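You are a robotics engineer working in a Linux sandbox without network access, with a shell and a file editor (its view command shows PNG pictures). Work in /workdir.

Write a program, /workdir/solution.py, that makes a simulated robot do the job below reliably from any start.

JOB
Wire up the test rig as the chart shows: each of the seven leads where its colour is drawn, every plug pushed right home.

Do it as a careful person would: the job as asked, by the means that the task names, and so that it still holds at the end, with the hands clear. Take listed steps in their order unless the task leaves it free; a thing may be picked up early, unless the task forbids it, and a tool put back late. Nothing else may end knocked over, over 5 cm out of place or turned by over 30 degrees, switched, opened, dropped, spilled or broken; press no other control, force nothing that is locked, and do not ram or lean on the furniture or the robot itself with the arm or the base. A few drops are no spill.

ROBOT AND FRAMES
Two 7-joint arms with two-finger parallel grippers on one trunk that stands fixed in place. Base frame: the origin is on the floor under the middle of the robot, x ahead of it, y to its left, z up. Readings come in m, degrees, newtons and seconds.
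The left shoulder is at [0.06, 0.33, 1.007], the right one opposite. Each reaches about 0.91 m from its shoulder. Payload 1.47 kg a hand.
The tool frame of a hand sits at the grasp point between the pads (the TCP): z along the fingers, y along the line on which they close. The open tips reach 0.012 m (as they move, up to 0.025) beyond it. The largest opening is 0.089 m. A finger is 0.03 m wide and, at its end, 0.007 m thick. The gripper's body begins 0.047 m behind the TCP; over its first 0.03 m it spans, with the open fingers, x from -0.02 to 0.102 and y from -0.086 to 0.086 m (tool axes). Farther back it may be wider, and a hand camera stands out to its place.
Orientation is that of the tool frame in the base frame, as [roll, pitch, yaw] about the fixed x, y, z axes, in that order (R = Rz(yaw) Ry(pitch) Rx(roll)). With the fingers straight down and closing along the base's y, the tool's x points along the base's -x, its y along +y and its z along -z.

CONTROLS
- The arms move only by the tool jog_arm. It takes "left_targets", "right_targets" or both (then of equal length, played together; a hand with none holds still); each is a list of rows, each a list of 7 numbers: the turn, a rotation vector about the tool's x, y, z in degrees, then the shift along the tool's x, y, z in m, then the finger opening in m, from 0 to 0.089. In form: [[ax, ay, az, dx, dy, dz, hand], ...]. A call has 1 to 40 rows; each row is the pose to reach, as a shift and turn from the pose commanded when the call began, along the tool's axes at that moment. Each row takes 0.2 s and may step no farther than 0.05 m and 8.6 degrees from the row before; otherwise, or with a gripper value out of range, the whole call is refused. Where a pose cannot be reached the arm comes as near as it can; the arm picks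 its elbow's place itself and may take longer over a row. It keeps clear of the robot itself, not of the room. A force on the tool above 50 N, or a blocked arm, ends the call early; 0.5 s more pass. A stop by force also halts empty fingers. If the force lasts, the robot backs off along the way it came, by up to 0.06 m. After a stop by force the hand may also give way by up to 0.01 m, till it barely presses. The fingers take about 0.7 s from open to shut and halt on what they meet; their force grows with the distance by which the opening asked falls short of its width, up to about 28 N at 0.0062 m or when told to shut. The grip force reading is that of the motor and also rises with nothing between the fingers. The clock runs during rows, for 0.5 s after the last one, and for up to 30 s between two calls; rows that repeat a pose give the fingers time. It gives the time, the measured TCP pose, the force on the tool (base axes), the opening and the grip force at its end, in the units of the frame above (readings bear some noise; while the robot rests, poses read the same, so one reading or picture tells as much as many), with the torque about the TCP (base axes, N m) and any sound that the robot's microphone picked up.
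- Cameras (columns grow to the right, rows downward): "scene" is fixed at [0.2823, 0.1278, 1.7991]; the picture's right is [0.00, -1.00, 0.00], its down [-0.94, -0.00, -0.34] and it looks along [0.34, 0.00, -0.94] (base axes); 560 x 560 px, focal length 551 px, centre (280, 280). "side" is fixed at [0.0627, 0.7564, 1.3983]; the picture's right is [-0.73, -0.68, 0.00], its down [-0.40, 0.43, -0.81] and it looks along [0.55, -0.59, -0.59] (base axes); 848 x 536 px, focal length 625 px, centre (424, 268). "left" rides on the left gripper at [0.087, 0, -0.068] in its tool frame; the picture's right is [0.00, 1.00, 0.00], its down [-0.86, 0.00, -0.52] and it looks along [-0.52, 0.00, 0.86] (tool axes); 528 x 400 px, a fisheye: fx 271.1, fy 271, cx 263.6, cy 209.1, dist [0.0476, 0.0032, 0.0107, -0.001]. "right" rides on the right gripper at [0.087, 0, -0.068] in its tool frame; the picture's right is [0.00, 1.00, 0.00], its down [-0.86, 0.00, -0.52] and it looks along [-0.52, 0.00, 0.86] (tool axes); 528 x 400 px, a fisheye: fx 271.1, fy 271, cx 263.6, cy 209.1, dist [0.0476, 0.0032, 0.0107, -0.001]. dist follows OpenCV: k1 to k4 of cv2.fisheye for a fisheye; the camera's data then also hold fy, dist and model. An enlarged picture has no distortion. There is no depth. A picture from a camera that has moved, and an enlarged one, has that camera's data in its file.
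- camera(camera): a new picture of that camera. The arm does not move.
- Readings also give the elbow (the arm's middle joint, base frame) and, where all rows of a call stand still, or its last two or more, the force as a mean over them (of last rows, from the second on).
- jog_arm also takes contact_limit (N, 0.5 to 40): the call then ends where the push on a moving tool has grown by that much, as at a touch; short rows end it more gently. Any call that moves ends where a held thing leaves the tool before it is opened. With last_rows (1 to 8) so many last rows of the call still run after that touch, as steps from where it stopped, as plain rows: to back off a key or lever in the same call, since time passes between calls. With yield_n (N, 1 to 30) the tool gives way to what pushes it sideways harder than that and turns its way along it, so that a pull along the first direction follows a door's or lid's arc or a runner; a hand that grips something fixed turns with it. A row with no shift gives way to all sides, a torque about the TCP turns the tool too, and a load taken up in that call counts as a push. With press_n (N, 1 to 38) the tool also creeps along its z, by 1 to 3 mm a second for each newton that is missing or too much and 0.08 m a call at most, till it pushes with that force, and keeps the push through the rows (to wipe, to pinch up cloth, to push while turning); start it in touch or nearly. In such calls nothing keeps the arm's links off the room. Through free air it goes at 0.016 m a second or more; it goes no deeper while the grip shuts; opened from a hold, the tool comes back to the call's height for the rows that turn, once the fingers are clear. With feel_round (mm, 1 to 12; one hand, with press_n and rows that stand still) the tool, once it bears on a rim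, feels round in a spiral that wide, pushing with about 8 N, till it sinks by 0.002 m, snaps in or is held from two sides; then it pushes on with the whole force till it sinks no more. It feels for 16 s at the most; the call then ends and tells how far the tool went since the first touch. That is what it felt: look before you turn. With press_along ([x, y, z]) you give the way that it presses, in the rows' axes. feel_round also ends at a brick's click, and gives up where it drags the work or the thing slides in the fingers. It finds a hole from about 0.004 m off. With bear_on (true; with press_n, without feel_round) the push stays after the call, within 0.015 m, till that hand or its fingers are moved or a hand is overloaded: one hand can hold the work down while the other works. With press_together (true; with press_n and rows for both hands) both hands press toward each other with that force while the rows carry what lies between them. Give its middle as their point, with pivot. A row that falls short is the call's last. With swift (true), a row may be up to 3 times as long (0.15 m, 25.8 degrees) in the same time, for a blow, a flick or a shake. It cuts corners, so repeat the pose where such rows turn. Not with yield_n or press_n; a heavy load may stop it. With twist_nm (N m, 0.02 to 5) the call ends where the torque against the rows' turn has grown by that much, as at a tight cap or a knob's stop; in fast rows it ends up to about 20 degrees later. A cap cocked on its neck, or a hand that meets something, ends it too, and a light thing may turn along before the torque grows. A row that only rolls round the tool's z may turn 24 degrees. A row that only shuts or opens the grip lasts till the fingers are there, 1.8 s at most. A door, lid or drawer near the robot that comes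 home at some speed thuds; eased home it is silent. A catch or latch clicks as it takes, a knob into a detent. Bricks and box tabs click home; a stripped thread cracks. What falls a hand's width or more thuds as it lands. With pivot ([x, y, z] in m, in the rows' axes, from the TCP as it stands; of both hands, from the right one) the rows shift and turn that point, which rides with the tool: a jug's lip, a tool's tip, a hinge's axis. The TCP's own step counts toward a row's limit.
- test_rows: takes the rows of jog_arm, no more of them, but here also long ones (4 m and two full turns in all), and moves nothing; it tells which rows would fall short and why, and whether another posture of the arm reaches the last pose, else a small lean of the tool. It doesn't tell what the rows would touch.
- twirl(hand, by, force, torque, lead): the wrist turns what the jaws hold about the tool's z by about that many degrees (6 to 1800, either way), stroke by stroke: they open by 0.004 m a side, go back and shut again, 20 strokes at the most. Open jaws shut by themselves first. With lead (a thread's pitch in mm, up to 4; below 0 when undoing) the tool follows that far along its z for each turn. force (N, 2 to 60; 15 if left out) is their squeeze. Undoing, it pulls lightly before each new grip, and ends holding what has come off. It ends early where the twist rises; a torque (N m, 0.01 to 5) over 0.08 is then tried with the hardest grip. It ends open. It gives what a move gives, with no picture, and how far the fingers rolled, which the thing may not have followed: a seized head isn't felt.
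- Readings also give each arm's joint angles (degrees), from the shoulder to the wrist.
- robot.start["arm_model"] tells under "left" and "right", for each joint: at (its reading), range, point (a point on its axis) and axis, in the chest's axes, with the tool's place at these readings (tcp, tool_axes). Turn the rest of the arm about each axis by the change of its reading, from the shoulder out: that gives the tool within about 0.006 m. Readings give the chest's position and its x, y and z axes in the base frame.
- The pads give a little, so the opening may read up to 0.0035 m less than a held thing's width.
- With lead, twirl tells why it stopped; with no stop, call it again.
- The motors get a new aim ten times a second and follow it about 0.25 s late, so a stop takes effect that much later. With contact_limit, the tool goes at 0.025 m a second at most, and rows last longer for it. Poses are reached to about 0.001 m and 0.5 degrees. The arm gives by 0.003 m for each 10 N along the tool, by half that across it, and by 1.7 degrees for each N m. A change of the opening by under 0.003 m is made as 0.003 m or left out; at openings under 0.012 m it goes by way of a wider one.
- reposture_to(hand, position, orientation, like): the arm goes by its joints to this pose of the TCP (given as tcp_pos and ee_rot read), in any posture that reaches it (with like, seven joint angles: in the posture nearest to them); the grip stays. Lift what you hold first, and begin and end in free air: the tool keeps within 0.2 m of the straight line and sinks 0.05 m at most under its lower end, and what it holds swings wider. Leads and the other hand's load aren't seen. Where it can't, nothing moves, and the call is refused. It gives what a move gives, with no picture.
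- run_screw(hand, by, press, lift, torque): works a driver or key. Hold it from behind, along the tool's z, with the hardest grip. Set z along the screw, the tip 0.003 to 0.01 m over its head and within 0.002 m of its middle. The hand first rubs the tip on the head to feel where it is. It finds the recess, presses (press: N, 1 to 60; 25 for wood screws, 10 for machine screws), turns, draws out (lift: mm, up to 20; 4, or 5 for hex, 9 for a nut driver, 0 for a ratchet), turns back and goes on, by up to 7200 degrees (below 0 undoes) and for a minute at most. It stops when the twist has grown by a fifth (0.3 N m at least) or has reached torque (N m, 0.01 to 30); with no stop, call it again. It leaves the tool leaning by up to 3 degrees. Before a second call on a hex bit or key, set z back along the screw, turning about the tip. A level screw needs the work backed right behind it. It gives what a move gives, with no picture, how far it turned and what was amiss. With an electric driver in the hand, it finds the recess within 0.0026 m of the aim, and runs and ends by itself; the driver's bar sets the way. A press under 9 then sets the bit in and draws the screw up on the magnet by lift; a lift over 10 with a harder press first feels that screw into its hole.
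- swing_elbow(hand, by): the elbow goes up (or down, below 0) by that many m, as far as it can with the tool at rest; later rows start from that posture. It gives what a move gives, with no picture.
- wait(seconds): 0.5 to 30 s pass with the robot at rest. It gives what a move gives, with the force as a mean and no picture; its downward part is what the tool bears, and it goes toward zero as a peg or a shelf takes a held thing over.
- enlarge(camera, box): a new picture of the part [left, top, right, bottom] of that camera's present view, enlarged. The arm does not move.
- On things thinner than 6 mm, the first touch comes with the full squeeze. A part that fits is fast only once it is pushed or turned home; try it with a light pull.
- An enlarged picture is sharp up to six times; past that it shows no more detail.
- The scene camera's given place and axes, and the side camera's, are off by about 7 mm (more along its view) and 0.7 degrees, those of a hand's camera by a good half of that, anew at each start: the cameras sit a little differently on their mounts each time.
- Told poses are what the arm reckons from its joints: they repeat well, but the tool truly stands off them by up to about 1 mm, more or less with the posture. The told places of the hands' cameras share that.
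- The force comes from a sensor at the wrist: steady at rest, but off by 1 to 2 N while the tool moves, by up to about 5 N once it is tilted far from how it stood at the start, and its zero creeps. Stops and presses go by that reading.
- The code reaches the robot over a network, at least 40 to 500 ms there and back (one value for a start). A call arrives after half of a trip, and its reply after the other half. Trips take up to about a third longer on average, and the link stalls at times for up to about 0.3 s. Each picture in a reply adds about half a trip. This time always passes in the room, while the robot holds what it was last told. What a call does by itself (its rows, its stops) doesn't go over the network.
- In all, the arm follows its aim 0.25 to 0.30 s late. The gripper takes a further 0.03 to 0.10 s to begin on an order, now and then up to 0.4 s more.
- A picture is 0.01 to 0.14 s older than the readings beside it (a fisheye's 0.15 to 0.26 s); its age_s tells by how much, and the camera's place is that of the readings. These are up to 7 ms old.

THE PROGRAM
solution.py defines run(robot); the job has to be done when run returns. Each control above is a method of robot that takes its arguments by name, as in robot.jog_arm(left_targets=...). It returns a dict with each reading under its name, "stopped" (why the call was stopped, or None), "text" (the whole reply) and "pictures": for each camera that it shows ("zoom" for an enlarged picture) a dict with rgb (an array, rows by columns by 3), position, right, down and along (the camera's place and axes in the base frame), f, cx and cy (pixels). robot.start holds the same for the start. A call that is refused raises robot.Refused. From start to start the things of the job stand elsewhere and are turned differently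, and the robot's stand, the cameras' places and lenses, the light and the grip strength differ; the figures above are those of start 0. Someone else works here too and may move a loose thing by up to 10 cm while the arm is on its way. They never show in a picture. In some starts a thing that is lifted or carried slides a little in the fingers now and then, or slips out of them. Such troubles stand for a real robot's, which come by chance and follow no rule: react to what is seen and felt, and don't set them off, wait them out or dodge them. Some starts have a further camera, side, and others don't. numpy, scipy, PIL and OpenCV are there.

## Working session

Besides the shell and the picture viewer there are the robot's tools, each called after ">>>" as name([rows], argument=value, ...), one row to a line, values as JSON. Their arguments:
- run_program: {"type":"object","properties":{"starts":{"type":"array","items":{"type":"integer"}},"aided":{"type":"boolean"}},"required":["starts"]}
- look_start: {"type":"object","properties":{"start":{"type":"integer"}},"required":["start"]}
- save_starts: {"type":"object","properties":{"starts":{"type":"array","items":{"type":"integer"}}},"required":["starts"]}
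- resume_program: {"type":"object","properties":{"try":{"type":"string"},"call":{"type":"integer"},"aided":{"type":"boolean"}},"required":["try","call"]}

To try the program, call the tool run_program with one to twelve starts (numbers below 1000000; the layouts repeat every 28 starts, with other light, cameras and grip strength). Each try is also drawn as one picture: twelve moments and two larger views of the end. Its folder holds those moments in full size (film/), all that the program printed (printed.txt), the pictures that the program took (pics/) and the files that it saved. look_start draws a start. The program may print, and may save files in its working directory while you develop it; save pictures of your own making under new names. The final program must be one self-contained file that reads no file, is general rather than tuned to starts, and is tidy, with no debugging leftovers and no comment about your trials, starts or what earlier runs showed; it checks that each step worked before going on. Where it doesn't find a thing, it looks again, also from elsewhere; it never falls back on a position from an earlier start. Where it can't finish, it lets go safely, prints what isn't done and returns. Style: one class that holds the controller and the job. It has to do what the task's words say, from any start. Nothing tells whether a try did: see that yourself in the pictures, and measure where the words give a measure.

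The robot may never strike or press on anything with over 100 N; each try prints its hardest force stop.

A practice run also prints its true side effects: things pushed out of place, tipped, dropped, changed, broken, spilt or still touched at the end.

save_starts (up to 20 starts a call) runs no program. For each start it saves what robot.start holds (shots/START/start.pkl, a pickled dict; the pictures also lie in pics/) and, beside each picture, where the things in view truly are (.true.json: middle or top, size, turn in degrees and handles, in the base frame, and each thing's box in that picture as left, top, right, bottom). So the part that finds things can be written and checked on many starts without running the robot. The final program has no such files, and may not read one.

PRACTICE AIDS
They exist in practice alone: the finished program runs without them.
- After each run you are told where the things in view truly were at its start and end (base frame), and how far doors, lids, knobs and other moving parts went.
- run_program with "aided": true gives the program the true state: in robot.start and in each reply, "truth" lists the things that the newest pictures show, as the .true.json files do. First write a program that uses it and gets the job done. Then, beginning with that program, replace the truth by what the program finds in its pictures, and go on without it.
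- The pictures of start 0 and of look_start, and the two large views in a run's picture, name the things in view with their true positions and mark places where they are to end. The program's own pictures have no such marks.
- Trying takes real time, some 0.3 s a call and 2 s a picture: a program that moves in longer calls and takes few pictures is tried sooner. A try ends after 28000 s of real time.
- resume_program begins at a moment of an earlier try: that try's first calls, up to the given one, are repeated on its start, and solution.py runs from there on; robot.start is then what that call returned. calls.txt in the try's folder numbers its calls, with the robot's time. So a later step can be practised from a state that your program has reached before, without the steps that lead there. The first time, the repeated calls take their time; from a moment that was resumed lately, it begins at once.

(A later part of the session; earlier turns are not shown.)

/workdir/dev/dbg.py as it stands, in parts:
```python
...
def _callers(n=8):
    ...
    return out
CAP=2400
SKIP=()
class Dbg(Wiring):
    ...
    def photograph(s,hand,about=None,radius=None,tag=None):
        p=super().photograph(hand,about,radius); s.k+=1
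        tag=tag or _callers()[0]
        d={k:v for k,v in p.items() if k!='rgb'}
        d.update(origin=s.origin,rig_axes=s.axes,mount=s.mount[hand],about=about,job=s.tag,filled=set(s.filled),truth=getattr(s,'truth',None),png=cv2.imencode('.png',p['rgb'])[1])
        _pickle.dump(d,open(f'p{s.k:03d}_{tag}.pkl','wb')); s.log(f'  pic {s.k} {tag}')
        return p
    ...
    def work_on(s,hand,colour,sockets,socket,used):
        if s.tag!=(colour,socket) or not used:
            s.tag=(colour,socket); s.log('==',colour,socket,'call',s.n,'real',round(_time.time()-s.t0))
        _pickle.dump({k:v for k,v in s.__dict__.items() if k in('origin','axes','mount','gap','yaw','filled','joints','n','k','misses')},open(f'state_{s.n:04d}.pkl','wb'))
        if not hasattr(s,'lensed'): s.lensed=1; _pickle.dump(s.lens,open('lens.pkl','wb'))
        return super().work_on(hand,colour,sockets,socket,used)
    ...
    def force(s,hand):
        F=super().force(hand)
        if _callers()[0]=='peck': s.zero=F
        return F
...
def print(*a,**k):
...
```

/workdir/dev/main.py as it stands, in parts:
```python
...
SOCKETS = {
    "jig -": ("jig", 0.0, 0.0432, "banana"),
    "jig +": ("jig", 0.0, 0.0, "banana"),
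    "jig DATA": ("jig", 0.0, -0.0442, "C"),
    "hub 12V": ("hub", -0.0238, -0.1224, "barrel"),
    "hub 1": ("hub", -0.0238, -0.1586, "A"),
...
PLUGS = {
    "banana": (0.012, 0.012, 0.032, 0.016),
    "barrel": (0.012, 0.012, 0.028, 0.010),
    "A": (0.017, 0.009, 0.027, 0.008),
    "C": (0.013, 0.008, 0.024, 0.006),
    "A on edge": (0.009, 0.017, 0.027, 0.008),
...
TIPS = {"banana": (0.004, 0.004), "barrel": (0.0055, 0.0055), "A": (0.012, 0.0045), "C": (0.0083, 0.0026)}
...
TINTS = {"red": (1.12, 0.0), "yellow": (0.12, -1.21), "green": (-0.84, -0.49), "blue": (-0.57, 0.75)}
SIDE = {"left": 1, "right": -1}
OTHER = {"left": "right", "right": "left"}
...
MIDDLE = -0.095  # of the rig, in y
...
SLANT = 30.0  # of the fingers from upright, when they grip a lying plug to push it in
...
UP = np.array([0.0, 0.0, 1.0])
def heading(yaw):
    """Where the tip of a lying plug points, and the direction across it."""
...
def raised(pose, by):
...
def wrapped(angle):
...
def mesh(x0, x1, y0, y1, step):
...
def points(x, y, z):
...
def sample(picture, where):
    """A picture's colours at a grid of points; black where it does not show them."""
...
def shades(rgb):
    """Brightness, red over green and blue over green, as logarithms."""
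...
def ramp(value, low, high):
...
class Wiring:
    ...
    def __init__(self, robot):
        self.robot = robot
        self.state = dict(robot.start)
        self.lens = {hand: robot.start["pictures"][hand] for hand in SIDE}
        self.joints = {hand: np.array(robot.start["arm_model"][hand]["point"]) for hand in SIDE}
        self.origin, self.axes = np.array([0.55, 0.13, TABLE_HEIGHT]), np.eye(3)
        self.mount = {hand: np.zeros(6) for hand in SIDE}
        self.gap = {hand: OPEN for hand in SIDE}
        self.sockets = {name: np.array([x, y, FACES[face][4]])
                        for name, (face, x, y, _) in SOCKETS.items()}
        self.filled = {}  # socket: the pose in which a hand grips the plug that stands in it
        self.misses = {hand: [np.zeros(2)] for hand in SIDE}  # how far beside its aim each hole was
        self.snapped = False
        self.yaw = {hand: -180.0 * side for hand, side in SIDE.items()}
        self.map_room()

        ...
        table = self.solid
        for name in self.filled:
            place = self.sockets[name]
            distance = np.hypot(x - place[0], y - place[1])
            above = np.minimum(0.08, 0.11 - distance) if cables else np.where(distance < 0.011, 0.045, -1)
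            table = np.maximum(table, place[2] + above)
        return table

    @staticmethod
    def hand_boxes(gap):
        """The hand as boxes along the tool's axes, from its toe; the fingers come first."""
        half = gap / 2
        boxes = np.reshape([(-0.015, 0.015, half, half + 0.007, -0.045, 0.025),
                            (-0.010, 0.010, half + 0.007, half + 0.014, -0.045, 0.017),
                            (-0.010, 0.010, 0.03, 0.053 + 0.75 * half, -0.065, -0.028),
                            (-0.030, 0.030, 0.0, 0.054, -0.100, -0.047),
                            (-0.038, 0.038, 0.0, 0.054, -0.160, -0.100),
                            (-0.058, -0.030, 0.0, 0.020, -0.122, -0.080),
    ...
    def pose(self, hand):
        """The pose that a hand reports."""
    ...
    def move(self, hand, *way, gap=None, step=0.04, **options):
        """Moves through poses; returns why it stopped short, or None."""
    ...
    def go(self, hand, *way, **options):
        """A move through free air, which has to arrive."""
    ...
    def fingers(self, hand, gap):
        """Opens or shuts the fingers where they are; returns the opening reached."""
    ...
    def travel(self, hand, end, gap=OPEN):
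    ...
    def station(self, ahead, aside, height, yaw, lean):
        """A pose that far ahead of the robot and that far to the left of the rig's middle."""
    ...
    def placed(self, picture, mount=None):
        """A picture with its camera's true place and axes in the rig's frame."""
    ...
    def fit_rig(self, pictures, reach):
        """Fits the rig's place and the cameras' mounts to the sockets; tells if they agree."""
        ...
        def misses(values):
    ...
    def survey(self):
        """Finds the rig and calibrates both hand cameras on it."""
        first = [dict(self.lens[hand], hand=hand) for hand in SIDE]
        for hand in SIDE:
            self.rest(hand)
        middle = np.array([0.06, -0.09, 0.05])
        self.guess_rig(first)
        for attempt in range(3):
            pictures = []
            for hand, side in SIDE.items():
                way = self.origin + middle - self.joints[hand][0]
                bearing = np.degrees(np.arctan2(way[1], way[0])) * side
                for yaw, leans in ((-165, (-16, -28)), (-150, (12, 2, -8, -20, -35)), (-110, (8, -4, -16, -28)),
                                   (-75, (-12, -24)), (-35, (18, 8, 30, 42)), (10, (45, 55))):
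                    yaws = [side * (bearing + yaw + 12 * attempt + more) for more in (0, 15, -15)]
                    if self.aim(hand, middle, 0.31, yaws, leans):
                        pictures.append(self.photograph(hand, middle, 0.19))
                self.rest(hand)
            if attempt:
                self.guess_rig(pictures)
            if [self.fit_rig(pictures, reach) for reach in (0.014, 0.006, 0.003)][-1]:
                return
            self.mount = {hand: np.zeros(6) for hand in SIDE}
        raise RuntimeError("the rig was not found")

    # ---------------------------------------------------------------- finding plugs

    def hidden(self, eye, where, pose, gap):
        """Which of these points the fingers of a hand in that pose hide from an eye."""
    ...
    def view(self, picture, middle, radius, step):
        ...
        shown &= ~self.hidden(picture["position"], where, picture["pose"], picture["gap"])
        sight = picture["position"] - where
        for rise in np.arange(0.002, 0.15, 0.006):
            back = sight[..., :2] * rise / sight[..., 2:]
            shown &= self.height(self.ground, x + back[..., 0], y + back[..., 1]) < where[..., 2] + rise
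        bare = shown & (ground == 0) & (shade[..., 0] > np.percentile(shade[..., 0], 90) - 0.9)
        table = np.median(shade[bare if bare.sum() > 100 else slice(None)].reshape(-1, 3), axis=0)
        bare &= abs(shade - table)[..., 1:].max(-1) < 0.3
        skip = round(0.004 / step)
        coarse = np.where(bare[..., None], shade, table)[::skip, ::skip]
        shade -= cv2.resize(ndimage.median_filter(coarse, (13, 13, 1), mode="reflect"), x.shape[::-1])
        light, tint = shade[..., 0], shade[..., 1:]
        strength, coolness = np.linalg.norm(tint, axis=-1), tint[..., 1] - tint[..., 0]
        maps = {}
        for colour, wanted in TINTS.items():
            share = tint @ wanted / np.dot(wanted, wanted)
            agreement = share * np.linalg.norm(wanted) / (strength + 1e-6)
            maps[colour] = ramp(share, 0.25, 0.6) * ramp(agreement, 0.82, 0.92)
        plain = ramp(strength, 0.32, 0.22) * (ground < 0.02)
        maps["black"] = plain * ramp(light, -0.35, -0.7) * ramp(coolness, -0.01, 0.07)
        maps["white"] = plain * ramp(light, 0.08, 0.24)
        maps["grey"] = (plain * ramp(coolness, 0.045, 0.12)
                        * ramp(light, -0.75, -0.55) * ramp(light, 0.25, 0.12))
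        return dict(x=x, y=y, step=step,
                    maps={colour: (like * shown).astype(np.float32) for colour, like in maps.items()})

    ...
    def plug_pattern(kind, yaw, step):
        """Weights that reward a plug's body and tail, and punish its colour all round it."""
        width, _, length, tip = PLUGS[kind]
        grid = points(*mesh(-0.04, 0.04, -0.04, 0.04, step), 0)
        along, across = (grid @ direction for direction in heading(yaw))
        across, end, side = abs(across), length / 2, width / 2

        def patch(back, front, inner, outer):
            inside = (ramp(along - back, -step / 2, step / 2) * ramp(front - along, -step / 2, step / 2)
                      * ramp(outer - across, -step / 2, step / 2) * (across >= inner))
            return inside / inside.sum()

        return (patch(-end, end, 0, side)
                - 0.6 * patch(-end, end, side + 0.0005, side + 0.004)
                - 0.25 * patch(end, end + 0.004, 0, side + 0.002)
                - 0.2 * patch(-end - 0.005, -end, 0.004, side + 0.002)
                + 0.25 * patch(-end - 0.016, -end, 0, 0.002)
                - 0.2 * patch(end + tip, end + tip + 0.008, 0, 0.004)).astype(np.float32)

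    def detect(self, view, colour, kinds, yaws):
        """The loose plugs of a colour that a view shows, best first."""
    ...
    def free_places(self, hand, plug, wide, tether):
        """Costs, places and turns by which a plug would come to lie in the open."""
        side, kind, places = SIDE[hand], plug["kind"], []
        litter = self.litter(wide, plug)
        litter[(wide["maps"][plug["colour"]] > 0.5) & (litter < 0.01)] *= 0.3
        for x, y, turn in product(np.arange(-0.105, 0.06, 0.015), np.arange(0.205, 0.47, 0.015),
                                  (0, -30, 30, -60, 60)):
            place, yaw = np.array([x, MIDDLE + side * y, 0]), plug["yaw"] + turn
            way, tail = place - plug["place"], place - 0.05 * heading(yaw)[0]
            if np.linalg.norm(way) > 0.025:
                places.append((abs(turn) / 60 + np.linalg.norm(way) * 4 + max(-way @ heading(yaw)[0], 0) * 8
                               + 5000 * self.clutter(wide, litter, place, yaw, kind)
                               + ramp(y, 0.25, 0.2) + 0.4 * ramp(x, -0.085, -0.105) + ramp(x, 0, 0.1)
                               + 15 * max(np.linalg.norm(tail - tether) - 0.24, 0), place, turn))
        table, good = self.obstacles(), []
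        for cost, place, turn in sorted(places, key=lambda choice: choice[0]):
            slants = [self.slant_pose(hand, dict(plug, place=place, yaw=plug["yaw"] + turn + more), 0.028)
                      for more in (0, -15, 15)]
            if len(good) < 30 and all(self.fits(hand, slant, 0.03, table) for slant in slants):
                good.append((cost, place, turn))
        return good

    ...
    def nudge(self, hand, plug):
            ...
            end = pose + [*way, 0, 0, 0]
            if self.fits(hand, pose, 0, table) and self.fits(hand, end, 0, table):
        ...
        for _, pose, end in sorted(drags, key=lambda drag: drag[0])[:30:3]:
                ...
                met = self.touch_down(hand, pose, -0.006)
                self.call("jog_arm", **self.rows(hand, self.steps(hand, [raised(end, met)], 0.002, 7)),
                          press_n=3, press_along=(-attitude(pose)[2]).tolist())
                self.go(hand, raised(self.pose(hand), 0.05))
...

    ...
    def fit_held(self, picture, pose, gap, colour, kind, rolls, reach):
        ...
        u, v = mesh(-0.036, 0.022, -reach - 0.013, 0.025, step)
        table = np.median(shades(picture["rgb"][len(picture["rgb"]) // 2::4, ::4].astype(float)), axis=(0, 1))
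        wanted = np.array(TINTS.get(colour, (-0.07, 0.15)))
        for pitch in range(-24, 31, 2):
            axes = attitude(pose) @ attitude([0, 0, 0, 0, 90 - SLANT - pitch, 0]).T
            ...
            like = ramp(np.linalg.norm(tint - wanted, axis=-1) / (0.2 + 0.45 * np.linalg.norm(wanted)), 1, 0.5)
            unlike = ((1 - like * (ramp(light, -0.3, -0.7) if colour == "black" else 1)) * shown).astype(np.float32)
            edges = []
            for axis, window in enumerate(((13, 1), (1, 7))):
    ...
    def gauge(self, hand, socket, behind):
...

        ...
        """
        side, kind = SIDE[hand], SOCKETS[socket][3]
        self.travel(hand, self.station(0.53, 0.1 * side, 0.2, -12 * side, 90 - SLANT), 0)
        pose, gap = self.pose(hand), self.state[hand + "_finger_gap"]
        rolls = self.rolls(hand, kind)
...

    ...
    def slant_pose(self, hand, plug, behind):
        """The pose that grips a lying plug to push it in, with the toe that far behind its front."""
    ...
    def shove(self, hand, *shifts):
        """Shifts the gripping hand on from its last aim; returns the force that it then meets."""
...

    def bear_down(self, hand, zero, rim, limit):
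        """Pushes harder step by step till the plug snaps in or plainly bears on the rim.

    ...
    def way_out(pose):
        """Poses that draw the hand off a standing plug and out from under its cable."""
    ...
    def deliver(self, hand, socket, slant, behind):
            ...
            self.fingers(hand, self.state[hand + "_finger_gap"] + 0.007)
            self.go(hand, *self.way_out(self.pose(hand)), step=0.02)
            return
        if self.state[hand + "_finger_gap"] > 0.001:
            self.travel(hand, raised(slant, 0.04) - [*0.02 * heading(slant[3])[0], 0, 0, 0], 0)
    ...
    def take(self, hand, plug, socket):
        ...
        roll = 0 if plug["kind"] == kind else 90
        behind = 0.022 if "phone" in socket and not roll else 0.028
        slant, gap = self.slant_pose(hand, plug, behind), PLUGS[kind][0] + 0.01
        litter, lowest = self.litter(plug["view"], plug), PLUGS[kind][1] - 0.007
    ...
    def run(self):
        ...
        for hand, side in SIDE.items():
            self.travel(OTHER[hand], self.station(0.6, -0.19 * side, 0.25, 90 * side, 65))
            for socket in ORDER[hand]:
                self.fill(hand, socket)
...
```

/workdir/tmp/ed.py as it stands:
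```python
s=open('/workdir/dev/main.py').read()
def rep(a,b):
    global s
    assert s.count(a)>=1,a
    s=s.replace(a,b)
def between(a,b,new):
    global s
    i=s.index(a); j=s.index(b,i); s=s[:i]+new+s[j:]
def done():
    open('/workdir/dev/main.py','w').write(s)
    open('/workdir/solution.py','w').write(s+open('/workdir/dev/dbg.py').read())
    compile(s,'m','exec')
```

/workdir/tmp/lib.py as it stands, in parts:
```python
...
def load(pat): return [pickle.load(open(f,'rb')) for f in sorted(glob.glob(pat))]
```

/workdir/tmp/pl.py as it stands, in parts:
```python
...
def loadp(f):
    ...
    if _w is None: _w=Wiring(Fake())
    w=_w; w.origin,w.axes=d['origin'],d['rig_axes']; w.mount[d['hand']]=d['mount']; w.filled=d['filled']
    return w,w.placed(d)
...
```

```bash
cd /workdir && grep -h "above 50\|blocked" runs/035_start*/log.txt | cut -c1-130 | head -12; grep -h " nudge<" runs/035_start*/log.txt | grep "pushes\|press" | cut -c1-110,150-330 | head -5
```

```text
  619 t=1030 ease_off<ease_off l [-18.0 -122.7 63.5 | -0 61.0 -0] F=[1.4, 0.0, 0.4] gap=12.0 q=[-45, -69, 110, 142, 5, -3, 86] the
```

```bash
cd /workdir && grep -h "nudge" runs/035_start*/log.txt | grep " t=" | cut -c1-130,150-330 | grep -v touch_down | sed -n 1,9p;  grep -h " t=" runs/035_start*/log.txt | sed 's/.*q=\[[^]]*\]//' | sed 's/[0-9.-]\+/N/g' | cut -c1-110 | sort | uniq -c | sort -rn | head -20
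```

```text
  182 t=246 nudge<_m l [-11.3 105.9 39.5 | 74 15.0 0] F=[0.1, 0.1, 0.8] gap=0.0 q=[-53, 19, 60, 134, -47, 44, 116]
  184 t=253 nudge<_m l [-35.5 131.1 12.8 | 74 15.0 -0] F=[0.3, 0.2, 0.9] gap=0.0 q=[-56, 18, 58, 140, -52, 38, 118]
  185 t=254 nudge<_m l [-35.4 131.3 63.7 | 74 15.1 -0] F=[0.3, 0.4, 0.9] gap=0.0 q=[-67, 3, 70, 141, -30, 37, 100]
  518 t=755 nudge<_m r [-32.3 -279.6 32.7 | 30 0.2 -0] F=[-0.2, 0.0, -0.1] gap=0.0 q=[22, 19, 12, 122, -7, 40, 9]
  520 t=761 nudge<_m r [-62.8 -296.4 9.2 | 30 0.4 0] F=[0.4, -0.6, 2.0] gap=0.0 q=[22, 16, 12, 131, -6, 33, 9]
  521 t=762 nudge<_m r [-62.7 -296.4 58.6 | 30 0.4 0] F=[-0.3, -0.1, -0.6] gap=0.0 q=[21, 10, 14, 129, -4, 41, 7]
  535 t=789 nudge<_m r [-58.3 -344.8 32.9 | 12 -0.1 0] F=[0.0, -0.2, 0.2] gap=0.0 q=[-10, 13, 39, 134, -14, 37, 27]
  537 t=796 nudge<_m r [-50.8 -378.8 0.1 | 12 0.0 0] F=[-1.2, -0.4, 3.0] gap=0.0 q=[-11, 16, 35, 136, -18, 31, 26]
  538 t=797 nudge<_m r [-51.0 -378.4 49.3 | 12 0.1 0] F=[0.1, 0.1, -0.1] gap=0.0 q=[-14, 8, 39, 136, -8, 38, 19]
   2672 
    357  stopped in row N (left hand): the force on the tool changed by as much as was asked; the commanded pose now l
    209  stopped in row N (right hand): the force on the tool changed by as much as was asked; the commanded pose now 
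     30  left hand out of reach, approached as far as the arm can: row N (row N: joint N, N at its end (N is at the sh
      5  stopped in row N (right hand): the force on the tool passed its limit at N N (the readings are from after the
      3  left hand out of reach, approached as far as the arm can: row N (row N: the arm is stretched; short by N m an
      3  heard: pop
      2  left hand out of reach, approached as far as the arm can: row N (row N: joint N at its end (N is at the shoul
      2  heard: snap stopped in row N (left hand): the force on the tool changed by as much as was asked; the commande
      1  the left forearm leant on something, up to N N stopped in row N (left hand): the arm was blocked; the command
      1  stopped in row N (left hand): the held thing left the tool; the commanded pose is now the measured one
      1  right hand out of reach, approached as far as the arm can: row N (row N: joint N, N at its end (N is at the s
      1  heard: thud, thud
```

```bash
cd /workdir && grep -h -B2 "passed its limit\|forearm leant" runs/035_start*/log.txt | cut -c1-250; grep -h "out of reach, appr" runs/035_start*/log.txt | awk '{print $3,$4}' | sort | uniq -c
```

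```text
  695 t=1164 nudge<_m r [-7.5 -330.5 36.9 | 6 0.1 0] F=[0.3, -0.5, 0.3] gap=0.0 q=[-125, -25, 133, 122, 27, 43, -16]
  696 t=1168 touch_down<nudge r [-5.1 -330.4 14.2 | 6 0.4 0] F=[0.3, -0.5, 0.8] gap=0.0 q=[-127, -28, 135, 122, 30, 41, -18] stopped in row 14 (right hand): the force on the tool changed by as much as was asked; the commanded pose now lies on the row
  697 t=1171 nudge<_m r [-26.0 -332.4 12.9 | 6 0.3 0] F=[0.3, -0.3, 0.3] gap=0.0 q=[-124, -25, 133, 127, 30, 39, -18] stopped in row 13 (right hand): the force on the tool passed its limit at 50 N (the readings are from after the stop); the commanded
--
  611 t=1020 peck<push_in l [-18.6 -122.9 77.4 | 0 59.9 0] F=[1.4, 0.1, -0.3] gap=12.0 q=[-45, -65, 108, 142, 3, -2, 84]
  612 t=1022 peck<push_in l [-17.8 -122.8 72.2 | 0 59.9 0] F=[1.9, 0.3, -0.4] gap=12.0 q=[-45, -66, 109, 142, 3, -2, 84] stopped in row 8 (left hand): the force on the tool changed by as much as was asked; the commanded pose now lies on the row's lin
  619 t=1030 ease_off<ease_off l [-18.0 -122.7 63.5 | -0 61.0 -0] F=[1.4, 0.0, 0.4] gap=12.0 q=[-45, -69, 110, 142, 5, -3, 86] the left forearm leant on something, up to 15 N stopped in row 2 (left hand): the arm was blocked; the commanded pose is no
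--
  642 t=1070 nudge<_m r [-95.6 -363.4 36.8 | 16 -0.1 0] F=[-0.7, 0.1, -0.5] gap=0.0 q=[-1, 3, 8, 143, 0, 34, -10]
  643 t=1074 touch_down<nudge r [-96.1 -363.5 10.7 | 16 -0.0 0] F=[-0.5, 0.2, -0.9] gap=0.0 q=[-1, 7, 7, 144, -2, 30, -8]
  644 t=1076 nudge<_m r [-99.7 -347.4 7.9 | 16 0.2 -0] F=[-0.8, 0.8, -0.7] gap=0.0 q=[0, 7, 8, 144, -2, 29, -6] stopped in row 11 (right hand): the force on the tool passed its limit at 50 N (the readings are from after the stop); the commanded pose 
--
  842 t=1502 nudge<_m r [-85.4 -361.6 36.8 | 12 -0.0 0] F=[-0.8, 0.2, -1.1] gap=0.0 q=[-1, 4, 8, 141, -1, 35, -5]
  843 t=1505 touch_down<nudge r [-85.3 -362.2 11.4 | 12 0.1 0] F=[-1.0, 0.4, -1.5] gap=0.0 q=[-1, 8, 7, 141, -2, 30, -4]
  844 t=1509 nudge<_m r [-90.7 -337.7 7.8 | 12 -0.0 -0] F=[-2.3, -1.0, 1.8] gap=0.0 q=[2, 9, 8, 142, -3, 30, 0] stopped in row 15 (right hand): the force on the tool passed its limit at 50 N (the readings are from after the stop); the commanded pose 
--
  583 t=984 nudge<_m r [-45.5 -363.7 28.4 | -24 0.1 -0] F=[0.3, 0.5, -0.1] gap=0.0 q=[-50, 14, 63, 140, -22, 36, 55]
  584 t=987 touch_down<nudge r [-45.6 -362.8 7.2 | -24 -0.0 0] F=[0.1, 0.4, 0.1] gap=0.0 q=[-45, 18, 57, 140, -27, 33, 59] stopped in row 12 (right hand): the force on the tool changed by as much as was asked; the commanded pose now lies on the row's
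  585 t=990 nudge<_m r [-61.3 -358.0 7.3 | -24 -0.3 -0] F=[0.1, 0.4, 0.0] gap=0.0 q=[-46, 15, 60, 143, -25, 32, 58] stopped in row 11 (right hand): the force on the tool passed its limit at 50 N (the readings are from after the stop); the commanded p
--
  737 t=1330 nudge<_m r [-64.7 -362.1 33.2 | 44 0.1 0] F=[0.4, 0.6, -0.4] gap=0.0 q=[-4, 2, 17, 144, -1, 34, -30]
  738 t=1333 touch_down<nudge r [-65.4 -362.2 13.2 | 44 -0.3 0] F=[0.5, 0.4, -0.1] gap=0.0 q=[-4, 6, 17, 145, -3, 30, -29] stopped in row 11 (right hand): the force on the tool changed by as much as was asked; the commanded pose now lies on the row's
  739 t=1338 nudge<_m r [-87.8 -338.6 7.4 | 44 0.0 0] F=[0.8, 0.6, 0.2] gap=0.0 q=[-1, 4, 18, 148, -3, 28, -25] stopped in row 18 (right hand): the force on the tool passed its limit at 50 N (the readings are from after the stop); the commanded pose 
      2 deliver<lay_anew l
      4 deliver<take l
      3 let_go<fill l
      4 rest<run l
     22 rest<work_on l
      1 rest<work_on r
```

```bash
cd /workdir && cp dev/main.py dev/main_v5a.py && cat > tmp/e1.py <<'EOF'
import sys; sys.path.insert(0,'tmp')
from ed import *
rep("- 0.25 * patch(end, end + 0.004, 0, side + 0.002)","- 0.25 * patch(end, end + 0.004, TIPS[kind.split()[0]][0] / 2 + 0.0005, side + 0.002)")
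# table shade per camera
rep("""        self.snapped = False
        self.yaw""","""        self.snapped = False
        self.table = {}  # the table's shade as each hand's camera sees it
        self.yaw""")
rep("""            if [self.fit_rig(pictures, reach) for reach in (0.014, 0.006, 0.003)][-1]:
                return
""","""            if [self.fit_rig(pictures, reach) for reach in (0.014, 0.006, 0.003)][-1]:
                bare = points(*mesh(-0.135, -0.1, -0.25, 0.07, 0.005), 0)
                for hand in SIDE:
                    rgb = np.vstack([sample(self.placed(picture), bare)
                                     for picture in pictures if picture["hand"] == hand])
                    self.table[hand] = np.median(shades(rgb[rgb.min(-1) > 60]), axis=0)
                return
""")
rep("""        table = np.median(shades(picture["rgb"][len(picture["rgb"]) // 2::4, ::4].astype(float)), axis=(0, 1))
        wanted = np.array(TINTS.get(colour, (-0.07, 0.15)))
""","""        table, wanted = self.table[picture["hand"]], np.array(TINTS.get(colour, (-0.07, 0.15)))
""")
rep("""            unlike = ((1 - like * (ramp(light, -0.3, -0.7) if colour == "black" else 1)) * shown).astype(np.float32)
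""","""            like *= {"black": ramp(light, -0.3, -0.7), "white": ramp(light, -0.8, -0.4)}.get(colour, 1)
            unlike = ((1 - like) * shown).astype(np.float32)
""")
rep("""        self.travel(hand, self.station(0.53, 0.1 * side, 0.2, -12 * side, 90 - SLANT), 0)
""","""        self.travel(hand, np.array([0.02, MIDDLE + 0.145 * side, 0.22, -12 * side, 90 - SLANT, 0]), 0)
""")
rep("""            self.travel(OTHER[hand], self.station(0.6, -0.19 * side, 0.25, 90 * side, 65))
""","""            self.travel(OTHER[hand], np.array([0, MIDDLE - 0.155 * side, 0.25, 90 * side, 65, 0]))
""")
between("    def bear_down(","    @staticmethod\n    def way_out",'''    def bear_down(self, hand, zero, engaged=False):
        """Pushes harder step by step till the plug snaps in, bears on the rim or is stuck.

        Tells whether it snapped in and the force gave way; it does not if a cable lies under it.
        """
        start, easy = self.pose(hand)[2], self.snapped
        for _ in range(16):
            force, sunk = self.force(hand) - zero, start - self.pose(hand)[2]
            if force[2] > (19 if (engaged or sunk > 0.0007) and not self.snapped else 11.5):
                break
            snapped = self.snapped
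            step = self.plumb(hand) if force[2] > 1.5 else -UP
            force = self.shove(hand, 0.0025 * step + 0.0003 * force * (1 - UP)) - zero
            easy = easy if snapped else self.snapped and force[2] < 18.5
        return easy

    def ease_off(self, hand):
        self.move(hand, raised(self.pose(hand), -0.003), step=0.001, contact_limit=1)

    def peck(self, hand, mouth, kind, zero):
        """Feels for the hole by setting the tip down here and there, never dragging it, and pushes.

        Returns how deep the plug went, and whether it snapped home.
        """
        guess = np.mean(self.misses[hand], axis=0)
        self.move(hand, raised(mouth, -0.004), step=0.001, contact_limit=2)
        start, aim, plumb = self.pose(hand), np.zeros(3), self.plumb(hand)
        rim, spacing = start[2], 0.0016 if kind in ("banana", "barrel") else 0.0009
        spots = [spacing * np.array([x + y % 2 / 2, 0.87 * y, 0]) for x, y in product(range(-3, 4), repeat=2)]
        spots.sort(key=lambda spot: np.hypot(spot[0], 1.2 * spot[1]))
        for index, spot in enumerate(spots[:13]):
            spot = spot + (rim - start[2]) * UP
            way = [spot + 0.003 * plumb, spot + 0.0055 * plumb]
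            if index:
                free = aim - 0.0055 * plumb
                way = [free, free + 0.003 * UP, *[spot + rise * UP for rise in (0.003, 0.002, 0.0007, 0)], *way]
            force = self.shove(hand, *(point - aim for point in way)) - zero
            aim, height = way[-1], self.pose(hand)[2]
            if rim - height > 0.0006 or force[2] < 2:
                aside = self.pose(hand)[1] - mouth[1]
                home = self.bear_down(hand, zero)
                depth = rim - self.pose(hand)[2]
                if home:
                    self.misses[hand].append(guess + (spot[0], aside))
                if self.snapped or height - self.pose(hand)[2] > 0.0007:
                    return depth, home
                self.ease_off(hand)
                rim = self.pose(hand)[2]
                aim = self.pose(hand)[:3] - start[:3] + 0.0055 * plumb
                self.shove(hand, 0.0055 * plumb)
            elif index:
                rim = max(rim, height)
        return 0, False

    def push_in(self, hand, socket, mouth):
        """Pushes the gripped plug home from over its socket; tells whether it snapped in."""
        place, kind = self.sockets[socket], SOCKETS[socket][3]
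        forward, sideways = heading(mouth[3])
        mouth = mouth + [*np.mean(self.misses[hand], axis=0), 0, 0, 0, 0]
        self.travel(hand, raised(mouth, 0.03), 0)
        self.move(hand, raised(mouth, 0.005), step=0.008)
        self.snapped, zero = False, self.force(hand)
        depth, home = self.peck(hand, mouth, kind, zero)
        self.ease_off(hand)
        toe = place - 0.011 * forward + 0.032 * UP + ((self.pose(hand)[:3] - place) @ sideways) * sideways
        firm = np.array([*toe, mouth[3], 90 - SLANT, 0])
        if depth > 0.0025 and not self.snapped:
            self.fingers(hand, self.state[hand + "_finger_gap"] + 0.004)
            self.move(hand, firm, step=0.005)
            self.fingers(hand, 0)
            home = self.bear_down(hand, zero, engaged=True)
            self.ease_off(hand)
        if home:
            self.filled[socket] = firm
        return home

''')
rep("""            self.go(hand, *self.way_out(self.pose(hand)), step=0.02)
            return
""","""            self.move(hand, *self.way_out(self.filled[socket]), step=0.02)
            return
""")
rep("""        behind = 0.022 if "phone" in socket and not roll else 0.028
""","""        behind = 0.028 if roll or kind in ("banana", "barrel") else 0.022 if "phone" in socket else 0.0265
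""")
rep("""            slants = [self.slant_pose(hand, dict(plug, place=place, yaw=plug["yaw"] + turn + more), 0.028)
                      for more in (0, -15, 15)]
""","""            yaw, pull = plug["yaw"] + turn, tether - place
            swing = np.clip(wrapped(np.degrees(np.arctan2(pull[1], pull[0])) - yaw), -30, 30)
            slants = [self.slant_pose(hand, dict(plug, place=place, yaw=yaw + more), 0.028)
                      for more in (0, -12, 12, swing)]
""")
rep("""[raised(end, met)], 0.002, 7)),
                          press_n=3,""","""[raised(end, met)], 0.0012, 7)),
                          contact_limit=12, press_n=3,""")
done()
d=open('dev/dbg.py').read()
d=d.replace("if _callers()[0]=='peck': s.zero=F","if _callers()[0]=='push_in': s.zero=F")
d=d.replace("'n','k','misses')","'n','k','misses','table')")
d=d.replace("d.update(origin=s.origin,","d.update(table=s.table,origin=s.origin,")
d=d.replace("SKIP=()","SKIP=('left',)").replace("CAP=2400","CAP=1500")
open('dev/dbg.py','w').write(d)
done()
p=open('tmp/pl.py').read().replace("w.filled=d['filled']","w.filled=d['filled']; w.table=d.get('table')")
open('tmp/pl.py','w').write(p)
EOF
python tmp/e1.py && python tmp/c1.py 'runs/035_start*' white 3 | cut -c1-150
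```

```text
24
start1/p045 ['MISS z4 t90', 'MISS z4 t90']
start1/p047 ['MISS z4 t90']
start1/p048 ['MISS z4 t90']
start10/p040 ['MISS z5 t90', 'MISS z5 t90']
start10/p043 ['MISS z5 t90', 'MISS z7 t75']
start10/p046 ['MISS z5 t90', 'MISS z8 t64']
start11/p045 ['MISS z4 t90', 'MISS z4 t90']
start11/p047 ['MISS z4 t90']
start11/p048 ['MISS z4 t88']
start12/p068 ['MISS z4 t90', 'MISS z4 t90']
start12/p070 ['MISS z4 t90']
start12/p071 ['MISS z4 t90']
start2/p064 ['MISS z4 t90', 'MISS z4 t90']
start2/p066 ['MISS z4 t90']
start2/p068 ['MISS z4 t90']
start3/p064 ['MISS z4 t90', 'MISS z4 t90']
start3/p066 ['MISS z4 t88']
start3/p069 ['MISS z6 t83']
start5/p045 ['MISS z5 t90', 'MISS z5 t90']
start5/p047 ['MISS z6 t86']
start5/p049 ['MISS z5 t90']
start9/p045 ['MISS z3 t90', 'MISS z3 t90']
start9/p048 ['MISS z5 t90']
start9/p049 ['MISS z6 t72']/workdir/dev/main.py:611: RuntimeWarning: invalid value encountered in divide
  return inside / inside.sum()
/workdir/dev/main.py:611: RuntimeWarning: invalid value encountered in divide
  return inside / inside.sum()
```

```bash
cd /workdir && cat > tmp/e1.py <<'EOF'
import sys; sys.path.insert(0,'tmp')
from ed import *
rep("TIPS[kind.split()[0]][0] / 2 + 0.0005, side + 0.002)","side - 0.002, side + 0.002)")
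rep("""        start, aim, plumb = self.pose(hand), np.zeros(3), self.plumb(hand)
        rim, spacing""","""        start, plumb = self.pose(hand), self.plumb(hand)
        aim = free = np.zeros(3)
        rim, spacing""")
rep("""                free = aim - 0.0055 * plumb
""","")
rep("""            aim, height = way[-1], self.pose(hand)[2]
""","""            aim, free, height = way[-1], spot, self.pose(hand)[2]
""")
rep("""                rim = self.pose(hand)[2]
                aim = self.pose(hand)[:3] - start[:3] + 0.0055 * plumb
                self.shove(hand, 0.0055 * plumb)
""","""                aim = free = (self.pose(hand) - start)[:3]
                rim = self.pose(hand)[2]
""")
done()
EOF
python tmp/e1.py && python tmp/c1.py 'runs/035_start*' white 3 | cut -c1-150
```

```text
24
start1/p045 ['A 1.14 0.4 1.3 w17 z4 t90', 'C 1.13 1.4 1.8 w13 z4 t90']
start1/p047 ['A 1.14 -0.1 0.3 w17 z4 t90']
start1/p048 ['C 1.07 0.4 0.3 w13 z4 t90']
start10/p040 ['A 1.14 1.6 -0.8 w17 z5 t90', 'C 1.11 1.1 -1.1 w13 z5 t90']
start10/p043 ['C 0.83 -1.4 1.5 w17 z5 t90', 'C 1.12 1.5 -1.2 w13 z7 t75']
start10/p046 ['A 1.15 0.8 -1.1 w17 z5 t90', 'C 1.11 1.2 -1.4 w13 z8 t64']
start11/p045 ['A 1.10 1.3 0.1 w17 z4 t90', 'C 1.11 2.3 0.1 w13 z4 t90']
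start11/p047 ['A 1.12 1.5 0.8 w17 z4 t90']
start11/p048 ['C 1.08 1.9 0.4 w13 z4 t88']
start12/p068 ['A 1.13 0.8 0.2 w17 z4 t90', 'C 1.11 0.9 0.4 w13 z4 t90']
start12/p070 ['A 1.15 -0.1 0.9 w17 z4 t90']
start12/p071 ['C 1.06 1.3 -0.3 w13 z4 t90']
start2/p064 ['C 0.78 -8.6 -2.1 w17 z4 t90', 'Ce 0.98 0.2 -2.2 w13 z4 t90']
start2/p066 ['C 1.12 -1.5 -0.7 w13 z4 t90']
start2/p068 ['C 0.85 -5.4 -2.1 w17 z4 t90']
start3/p064 ['A 0.93 1.0 0.1 w17 z4 t90', 'C 1.13 1.6 0.4 w13 z4 t90']
start3/p066 ['C 1.11 1.8 0.1 w13 z4 t88']
start3/p069 ['A 1.12 -0.4 1.2 w17 z6 t83']
start5/p045 ['A 1.17 -0.5 -0.4 w17 z5 t90', 'C 1.13 -1.4 -0.7 w13 z5 t90']
start5/p047 ['C 1.14 -0.8 -0.1 w13 z6 t86']
start5/p049 ['A 1.14 -0.2 -1.1 w17 z5 t90']
start9/p045 ['A 1.09 -0.4 1.0 w17 z3 t90', 'C 1.03 -1.5 1.0 w13 z3 t90']
start9/p048 ['C 0.82 -0.6 1.3 w13 z5 t90']
start9/p049 ['A 1.19 -0.6 0.5 w17 z6 t72']
```

View /workdir/tmp/m.png

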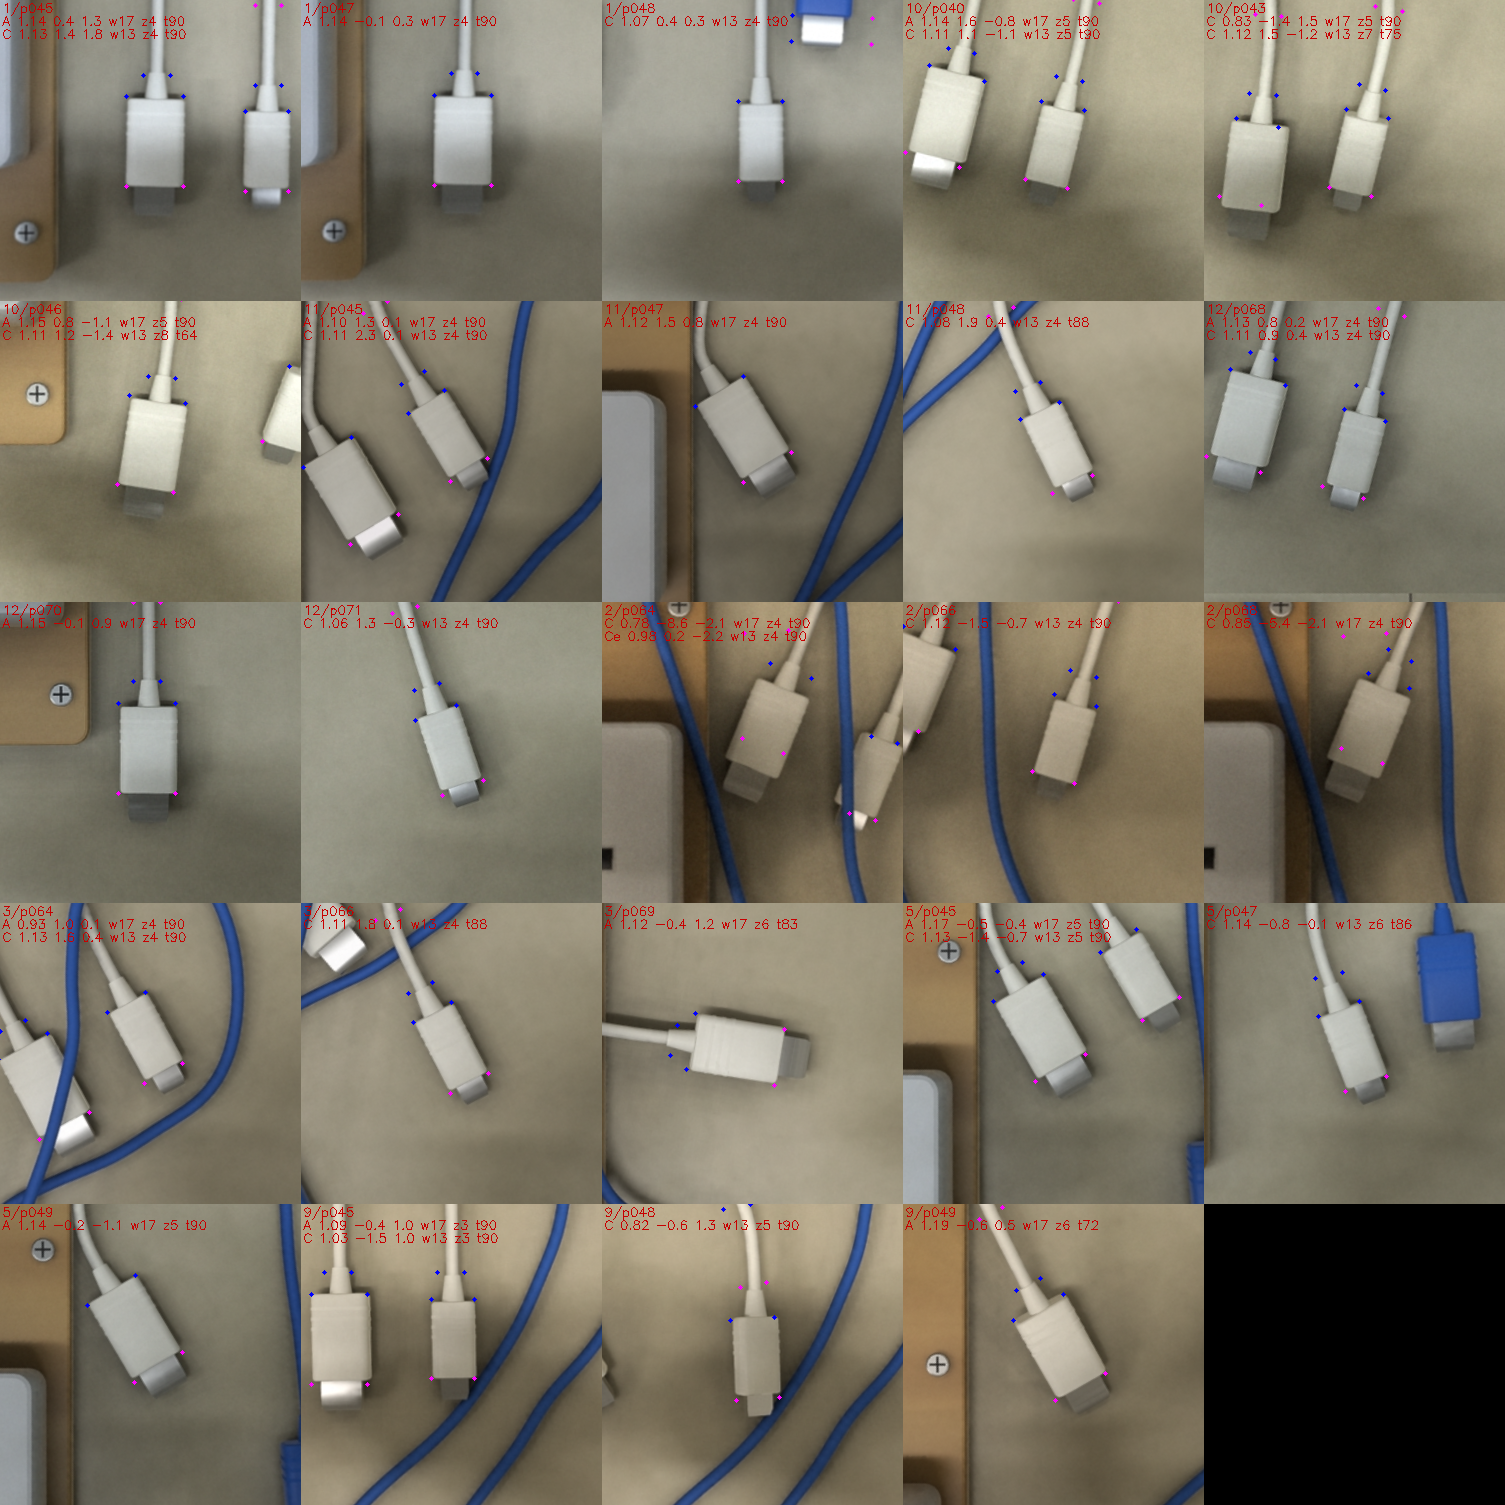

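```bash
cd /workdir && cat > tmp/w1.py <<'EOF'
import sys
from pl import *
from multiprocessing import Pool
def one(f):
    w,p=loadp(f); colour='white'
    raw=pickle.load(open(f,'rb')); raw['rgb']=p['rgb']
    wide='find_plugs' in f
    view=w.view(raw,p['about'],*((0.24,0.001) if wide else (0.08,0.0005)))
    found=[q for q in w.detect(view,colour,['A','C','A on edge','C on edge'],range(0,360,10 if wide else 4)) if wide or np.linalg.norm(q['place']-p['about'])<0.05]
    res=[]; used=set()
    for t in p['truth'] or []:
        if t['name']!='white plug': continue
        c=(np.array(t['centre'])-w.origin)@w.axes
        if c[2]>0.02: continue
        near=[i for i,q in enumerate(found) if np.linalg.norm((q['place']-c)[:2])<0.012]; used|=set(near)
        if np.linalg.norm((c-p['about'])[:2])>(0.2 if wide else 0.04): continue
        if not near: res.append(('miss',0,0,0)); continue
        q=found[near[0]]; fw,sw=heading(q['yaw']); e=q['place']+PLUGS[q['kind']][3]/2*fw-c
        true='A' if max(t['size'])>0.033 else 'C'
        res.append(('ok' if q['kind']==true else 'edge' if q['kind'][0]==true else 'wrong',q['score'],e@fw*1e3,near[0]))
    fp=[q['score'] for i,q in enumerate(found) if i not in used]
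    return f,res,max(fp,default=0)
if __name__=='__main__':
    fs=[]
    for d in sorted(glob.glob(sys.argv[1])): fs+=[f for f in sorted(glob.glob(d+'/p*_'+sys.argv[2]+'.pkl')) if pickle.load(open(f,'rb'))['job'][0]=='white'][:int(sys.argv[3])]
    with Pool(2) as P: R=P.map(one,fs)
    from collections import Counter
    A=[x for r in R for x in r[1]]
    print(len(R),Counter(x[0] for x in A)); ok=np.array([x[1:] for x in A if x[0]=='ok'])
    print('score',np.percentile(ok[:,0],[5,25,50]).round(2),'err',np.percentile(ok[:,1],[5,50,95]).round(1),'rank',Counter(ok[:,2]),'fp',np.percentile([r[2] for r in R],[50,75,90,100]).round(2))
    print([(r[0][14:-17],x[0],round(x[1],2)) for r in R for x in r[1] if x[0]!='ok' or x[1]<0.85][:40])
EOF
python tmp/w1.py 'runs/035_start*' look_closely 12; python tmp/w1.py 'runs/035_start*' find_plugs 4
```

```text
79 Counter({'ok': 59, 'wrong': 17, 'edge': 8, 'miss': 2})
score [1.01 1.09 1.11] err [-1.4  0.5  1.7] rank Counter({np.float64(0.0): 52, np.float64(1.0): 7}) fp [0.52 0.56 0.61 0.78]
[('1/p052', 'edge', np.float64(1.11)), ('1/p055', 'edge', np.float64(1.15)), ('1/p057', 'edge', np.float64(1.11)), ('1/p059', 'edge', np.float64(1.18)), ('1/p063', 'edge', np.float64(1.11)), ('1/p065', 'wrong', np.float64(1.1)), ('1/p067', 'wrong', np.float64(1.11)), ('10/p043', 'wrong', np.float64(0.83)), ('11/p051', 'wrong', np.float64(1.07)), ('11/p055', 'wrong', np.float64(1.09)), ('11/p058', 'edge', np.float64(1.16)), ('12/p081', 'edge', np.float64(1.15)), ('12/p083', 'wrong', np.float64(1.17)), ('12/p085', 'wrong', np.float64(1.16)), ('12/p087', 'wrong', np.float64(1.17)), ('12/p089', 'wrong', np.float64(1.16)), ('2/p064', 'wrong', np.float64(0.78)), ('2/p064', 'edge', np.float64(0.98)), ('2/p068', 'wrong', np.float64(0.85)), ('2/p073', 'wrong',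 np.float64(0.81)), ('5/p053', 'wrong', np.float64(0.76)), ('5/p057', 'miss', 0), ('5/p060', 'wrong', np.float64(0.81)), ('5/p063', 'wrong', np.float64(0.78)), ('9/p048', 'ok', np.float64(0.82)), ('9/p055', 'miss', 0), ('9/p061', 'wrong', np.float64(0.76)), ('9/p064', 'wrong', np.float64(0.74))]multiprocessing.pool.RemoteTraceback: 
"""
Traceback (most recent call last):
  File "/workdir/tmp/w1.py", line 8, in one
    view=w.view(raw,p['about'],*((0.24,0.001) if wide else (0.08,0.0005)))
  File "/workdir/dev/main.py", line 566, in view
    x, y = mesh(middle[0] - radius, middle[0] + radius, middle[1] - radius, middle[1] + radius, step)
                ~~~~~~^^^
TypeError: 'NoneType' object is not subscriptable
"""

The above exception was the direct cause of the following exception:

Traceback (most recent call last):
  File "/workdir/tmp/w1.py", line 26, in <module>
    with Pool(2) as P: R=P.map(one,fs)
                         ~~~~~^^^^^^^^
TypeError: 'NoneType' object is not subscriptable
```

```bash
cd /workdir && sed -i "s/    wide='find_plugs' in f/    wide='find_plugs' in f\n    if wide: p['about']=np.array([0.02,MIDDLE-0.32,0])/" tmp/w1.py && sed -i 's/round(x\[1\],2)/float(round(x[1],2))/; s/Counter(ok\[:,2\])/np.bincount(ok[:,2].astype(int))/' tmp/w1.py && python tmp/w1.py 'runs/035_start*' find_plugs 4 && cat > tmp/e1.py <<'EOF'
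import sys; sys.path.insert(0,'tmp')
from ed import *
rep("""        skip = round(0.004 / step)
""","""        window = np.ones((round(0.014 / step) * 2 + 1,) * 2, np.uint8)
        smooth = cv2.GaussianBlur(shade[..., 0], (0, 0), 0.001 / step)
        inner = cv2.erode(bare.astype(np.uint8), window[:9, :9]) > 0
        shadow = cv2.morphologyEx(np.where(inner, smooth, table[0]), cv2.MORPH_OPEN, window)
        lit = shade[..., 0] - shadow
        skip = round(0.004 / step)
""")
rep("""maps["white"] = plain * ramp(light, 0.08, 0.24)""","""maps["white"] = plain * ramp(lit, 0.12, 0.28)""")
done()
EOF
python tmp/e1.py; python tmp/w1.py 'runs/035_start*' look_closely 12; python tmp/w1.py 'runs/035_start*' find_plugs 4
```

```text
31 Counter({'ok': 37, 'wrong': 11, 'edge': 11})
score [0.91 0.94 1.02] err [-1.6  1.   2.9] rank [23 14] fp [0.52 0.54 0.56 0.85]
[('1/p0', 'wrong', 1.03), ('1/p0', 'edge', 0.89), ('1/p0', 'wrong', 1.04), ('1/p0', 'edge', 0.8), ('1/p0', 'wrong', 0.91), ('1/p0', 'edge', 0.8), ('10/p0', 'edge', 0.81), ('10/p0', 'edge', 0.79), ('11/p0', 'wrong', 0.94), ('11/p0', 'edge', 0.97), ('11/p0', 'wrong', 1.04), ('12/p0', 'edge', 0.91), ('12/p0', 'wrong', 1.01), ('12/p0', 'edge', 0.88), ('12/p0', 'wrong', 0.96), ('12/p0', 'edge', 0.82), ('2/p0', 'wrong', 0.98), ('3/p0', 'ok', 0.82), ('3/p0', 'wrong', 0.83), ('3/p0', 'wrong', 1.02), ('5/p0', 'edge', 0.87), ('5/p0', 'edge', 0.85), ('9/p0', 'wrong', 1.03)]
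79 Counter({'ok': 71, 'edge': 14, 'miss': 1})
score [1.05 1.14 1.16] err [-1.5  0.2  1.6] rank [62  9] fp [0.57 0.6  0.66 0.84]
[('1/p052', 'edge', 1.14), ('1/p055', 'edge', 1.19), ('1/p057', 'edge', 1.16), ('1/p059', 'edge', 1.16), ('1/p063', 'edge', 1.21), ('1/p065', 'edge', 1.18), ('1/p067', 'edge', 1.18), ('11/p051', 'edge', 1.07), ('11/p058', 'edge', 1.2), ('12/p081', 'edge', 1.19), ('12/p083', 'edge', 1.2), ('12/p085', 'edge', 1.19), ('12/p087', 'edge', 1.2), ('12/p089', 'edge', 1.2), ('9/p055', 'miss', 0.0)]
31 Counter({'ok': 51, 'edge': 4, 'wrong': 4})
score [0.82 0.95 1.04] err [-1.5  0.9  6. ] rank [27 24] fp [0.7  0.74 0.77 0.96]
[('1/p0', 'edge', 0.9), ('1/p0', 'wrong', 1.07), ('1/p0', 'edge', 0.75), ('1/p0', 'edge', 0.81), ('10/p0', 'ok', 0.83), ('10/p0', 'ok', 0.81), ('10/p0', 'edge', 0.99), ('11/p0', 'wrong', 1.01), ('11/p0', 'wrong', 1.07), ('12/p0', 'ok', 0.78), ('12/p0', 'ok', 0.8), ('12/p0', 'ok', 0.82), ('3/p0', 'wrong', 1.05)]
```

```bash
cd /workdir && cat > tmp/e1.py <<'EOF'
import sys; sys.path.insert(0,'tmp')
from ed import *
between("        window = np.ones((round(0.014","        skip = round(0.004","")
rep("""        maps["white"] = plain * ramp(lit, 0.12, 0.28)
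""","""        window = np.ones((round(0.028 / step) + 1,) * 2, np.uint8)
        bare = cv2.erode((bare & (coolness < 0.08)).astype(np.uint8), window[:7, :7])
        shadow = cv2.morphologyEx(cv2.GaussianBlur(light, (0, 0), 2) * bare, cv2.MORPH_OPEN, window)
        maps["white"] = plain * ramp(light - shadow, 0.12, 0.28)
""")
done()
EOF
python tmp/e1.py; python tmp/w1.py 'runs/035_start*' look_closely 12 | cut -c1-400; python tmp/w1.py 'runs/035_start*' find_plugs 4 | head -2
cat > tmp/w2.py <<'EOF'
from pl import *
import sys
ims=[]
for s,col,i in ((1,'grey',0),(2,'grey',0),(3,'black',0),(9,'yellow',0),(12,'grey',0),(10,'red',0),(2,'white',0),(10,'white',1),(11,'green',0),(10,'blue',0),(5,'black',1),(11,'grey',0)):
    fs=[f for f in sorted(glob.glob(f'runs/035_start{s}/p*_look_closely.pkl')) if pickle.load(open(f,'rb'))['job'][0]==col]
    if len(fs)<=i: ims.append(ims[0]*0); continue
    f=fs[i]; w,p=loadp(f); raw=pickle.load(open(f,'rb')); raw['rgb']=p['rgb']; v=w.view(raw,p['about'],0.08,0.0005)
    im=sample(p,points(v['x'],v['y'],0.008)).astype(np.uint8)[...,::-1].copy()
    im[v['maps']['white']>0.5]=(255,0,255); ims.append(view(im))
cv2.imwrite('tmp/m.png',np.vstack([np.hstack(ims[i:i+4]) for i in (0,4,8)]))
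EOF
python tmp/w2.py
```

```text
79 Counter({'ok': 68, 'edge': 14, 'miss': 4})
score [1.   1.12 1.15] err [-1.5  0.1  1.6] rank [59  9] fp [0.57 0.64 0.72 0.95]
[('1/p052', 'edge', 1.15), ('1/p055', 'edge', 1.21), ('1/p057', 'edge', 1.16), ('1/p059', 'edge', 1.2), ('1/p063', 'edge', 1.2), ('1/p065', 'edge', 1.17), ('1/p067', 'edge', 1.17), ('11/p051', 'edge', 1.07), ('11/p058', 'edge', 1.21), ('12/p081', 'edge', 1.18), ('12/p083', 'edge', 1.18), ('12/p085', 'edge', 1.17), ('12/p087', 'edge', 1.19), ('12/p089', 'edge', 1.19), ('2/p064', 'miss', 0.0), ('2/p
31 Counter({'ok': 43, 'edge': 10, 'wrong': 6})
score [0.86 0.97 1.03] err [-1.3  0.9  4. ] rank [24 19] fp [0.66 0.71 0.77 0.9 ]
```

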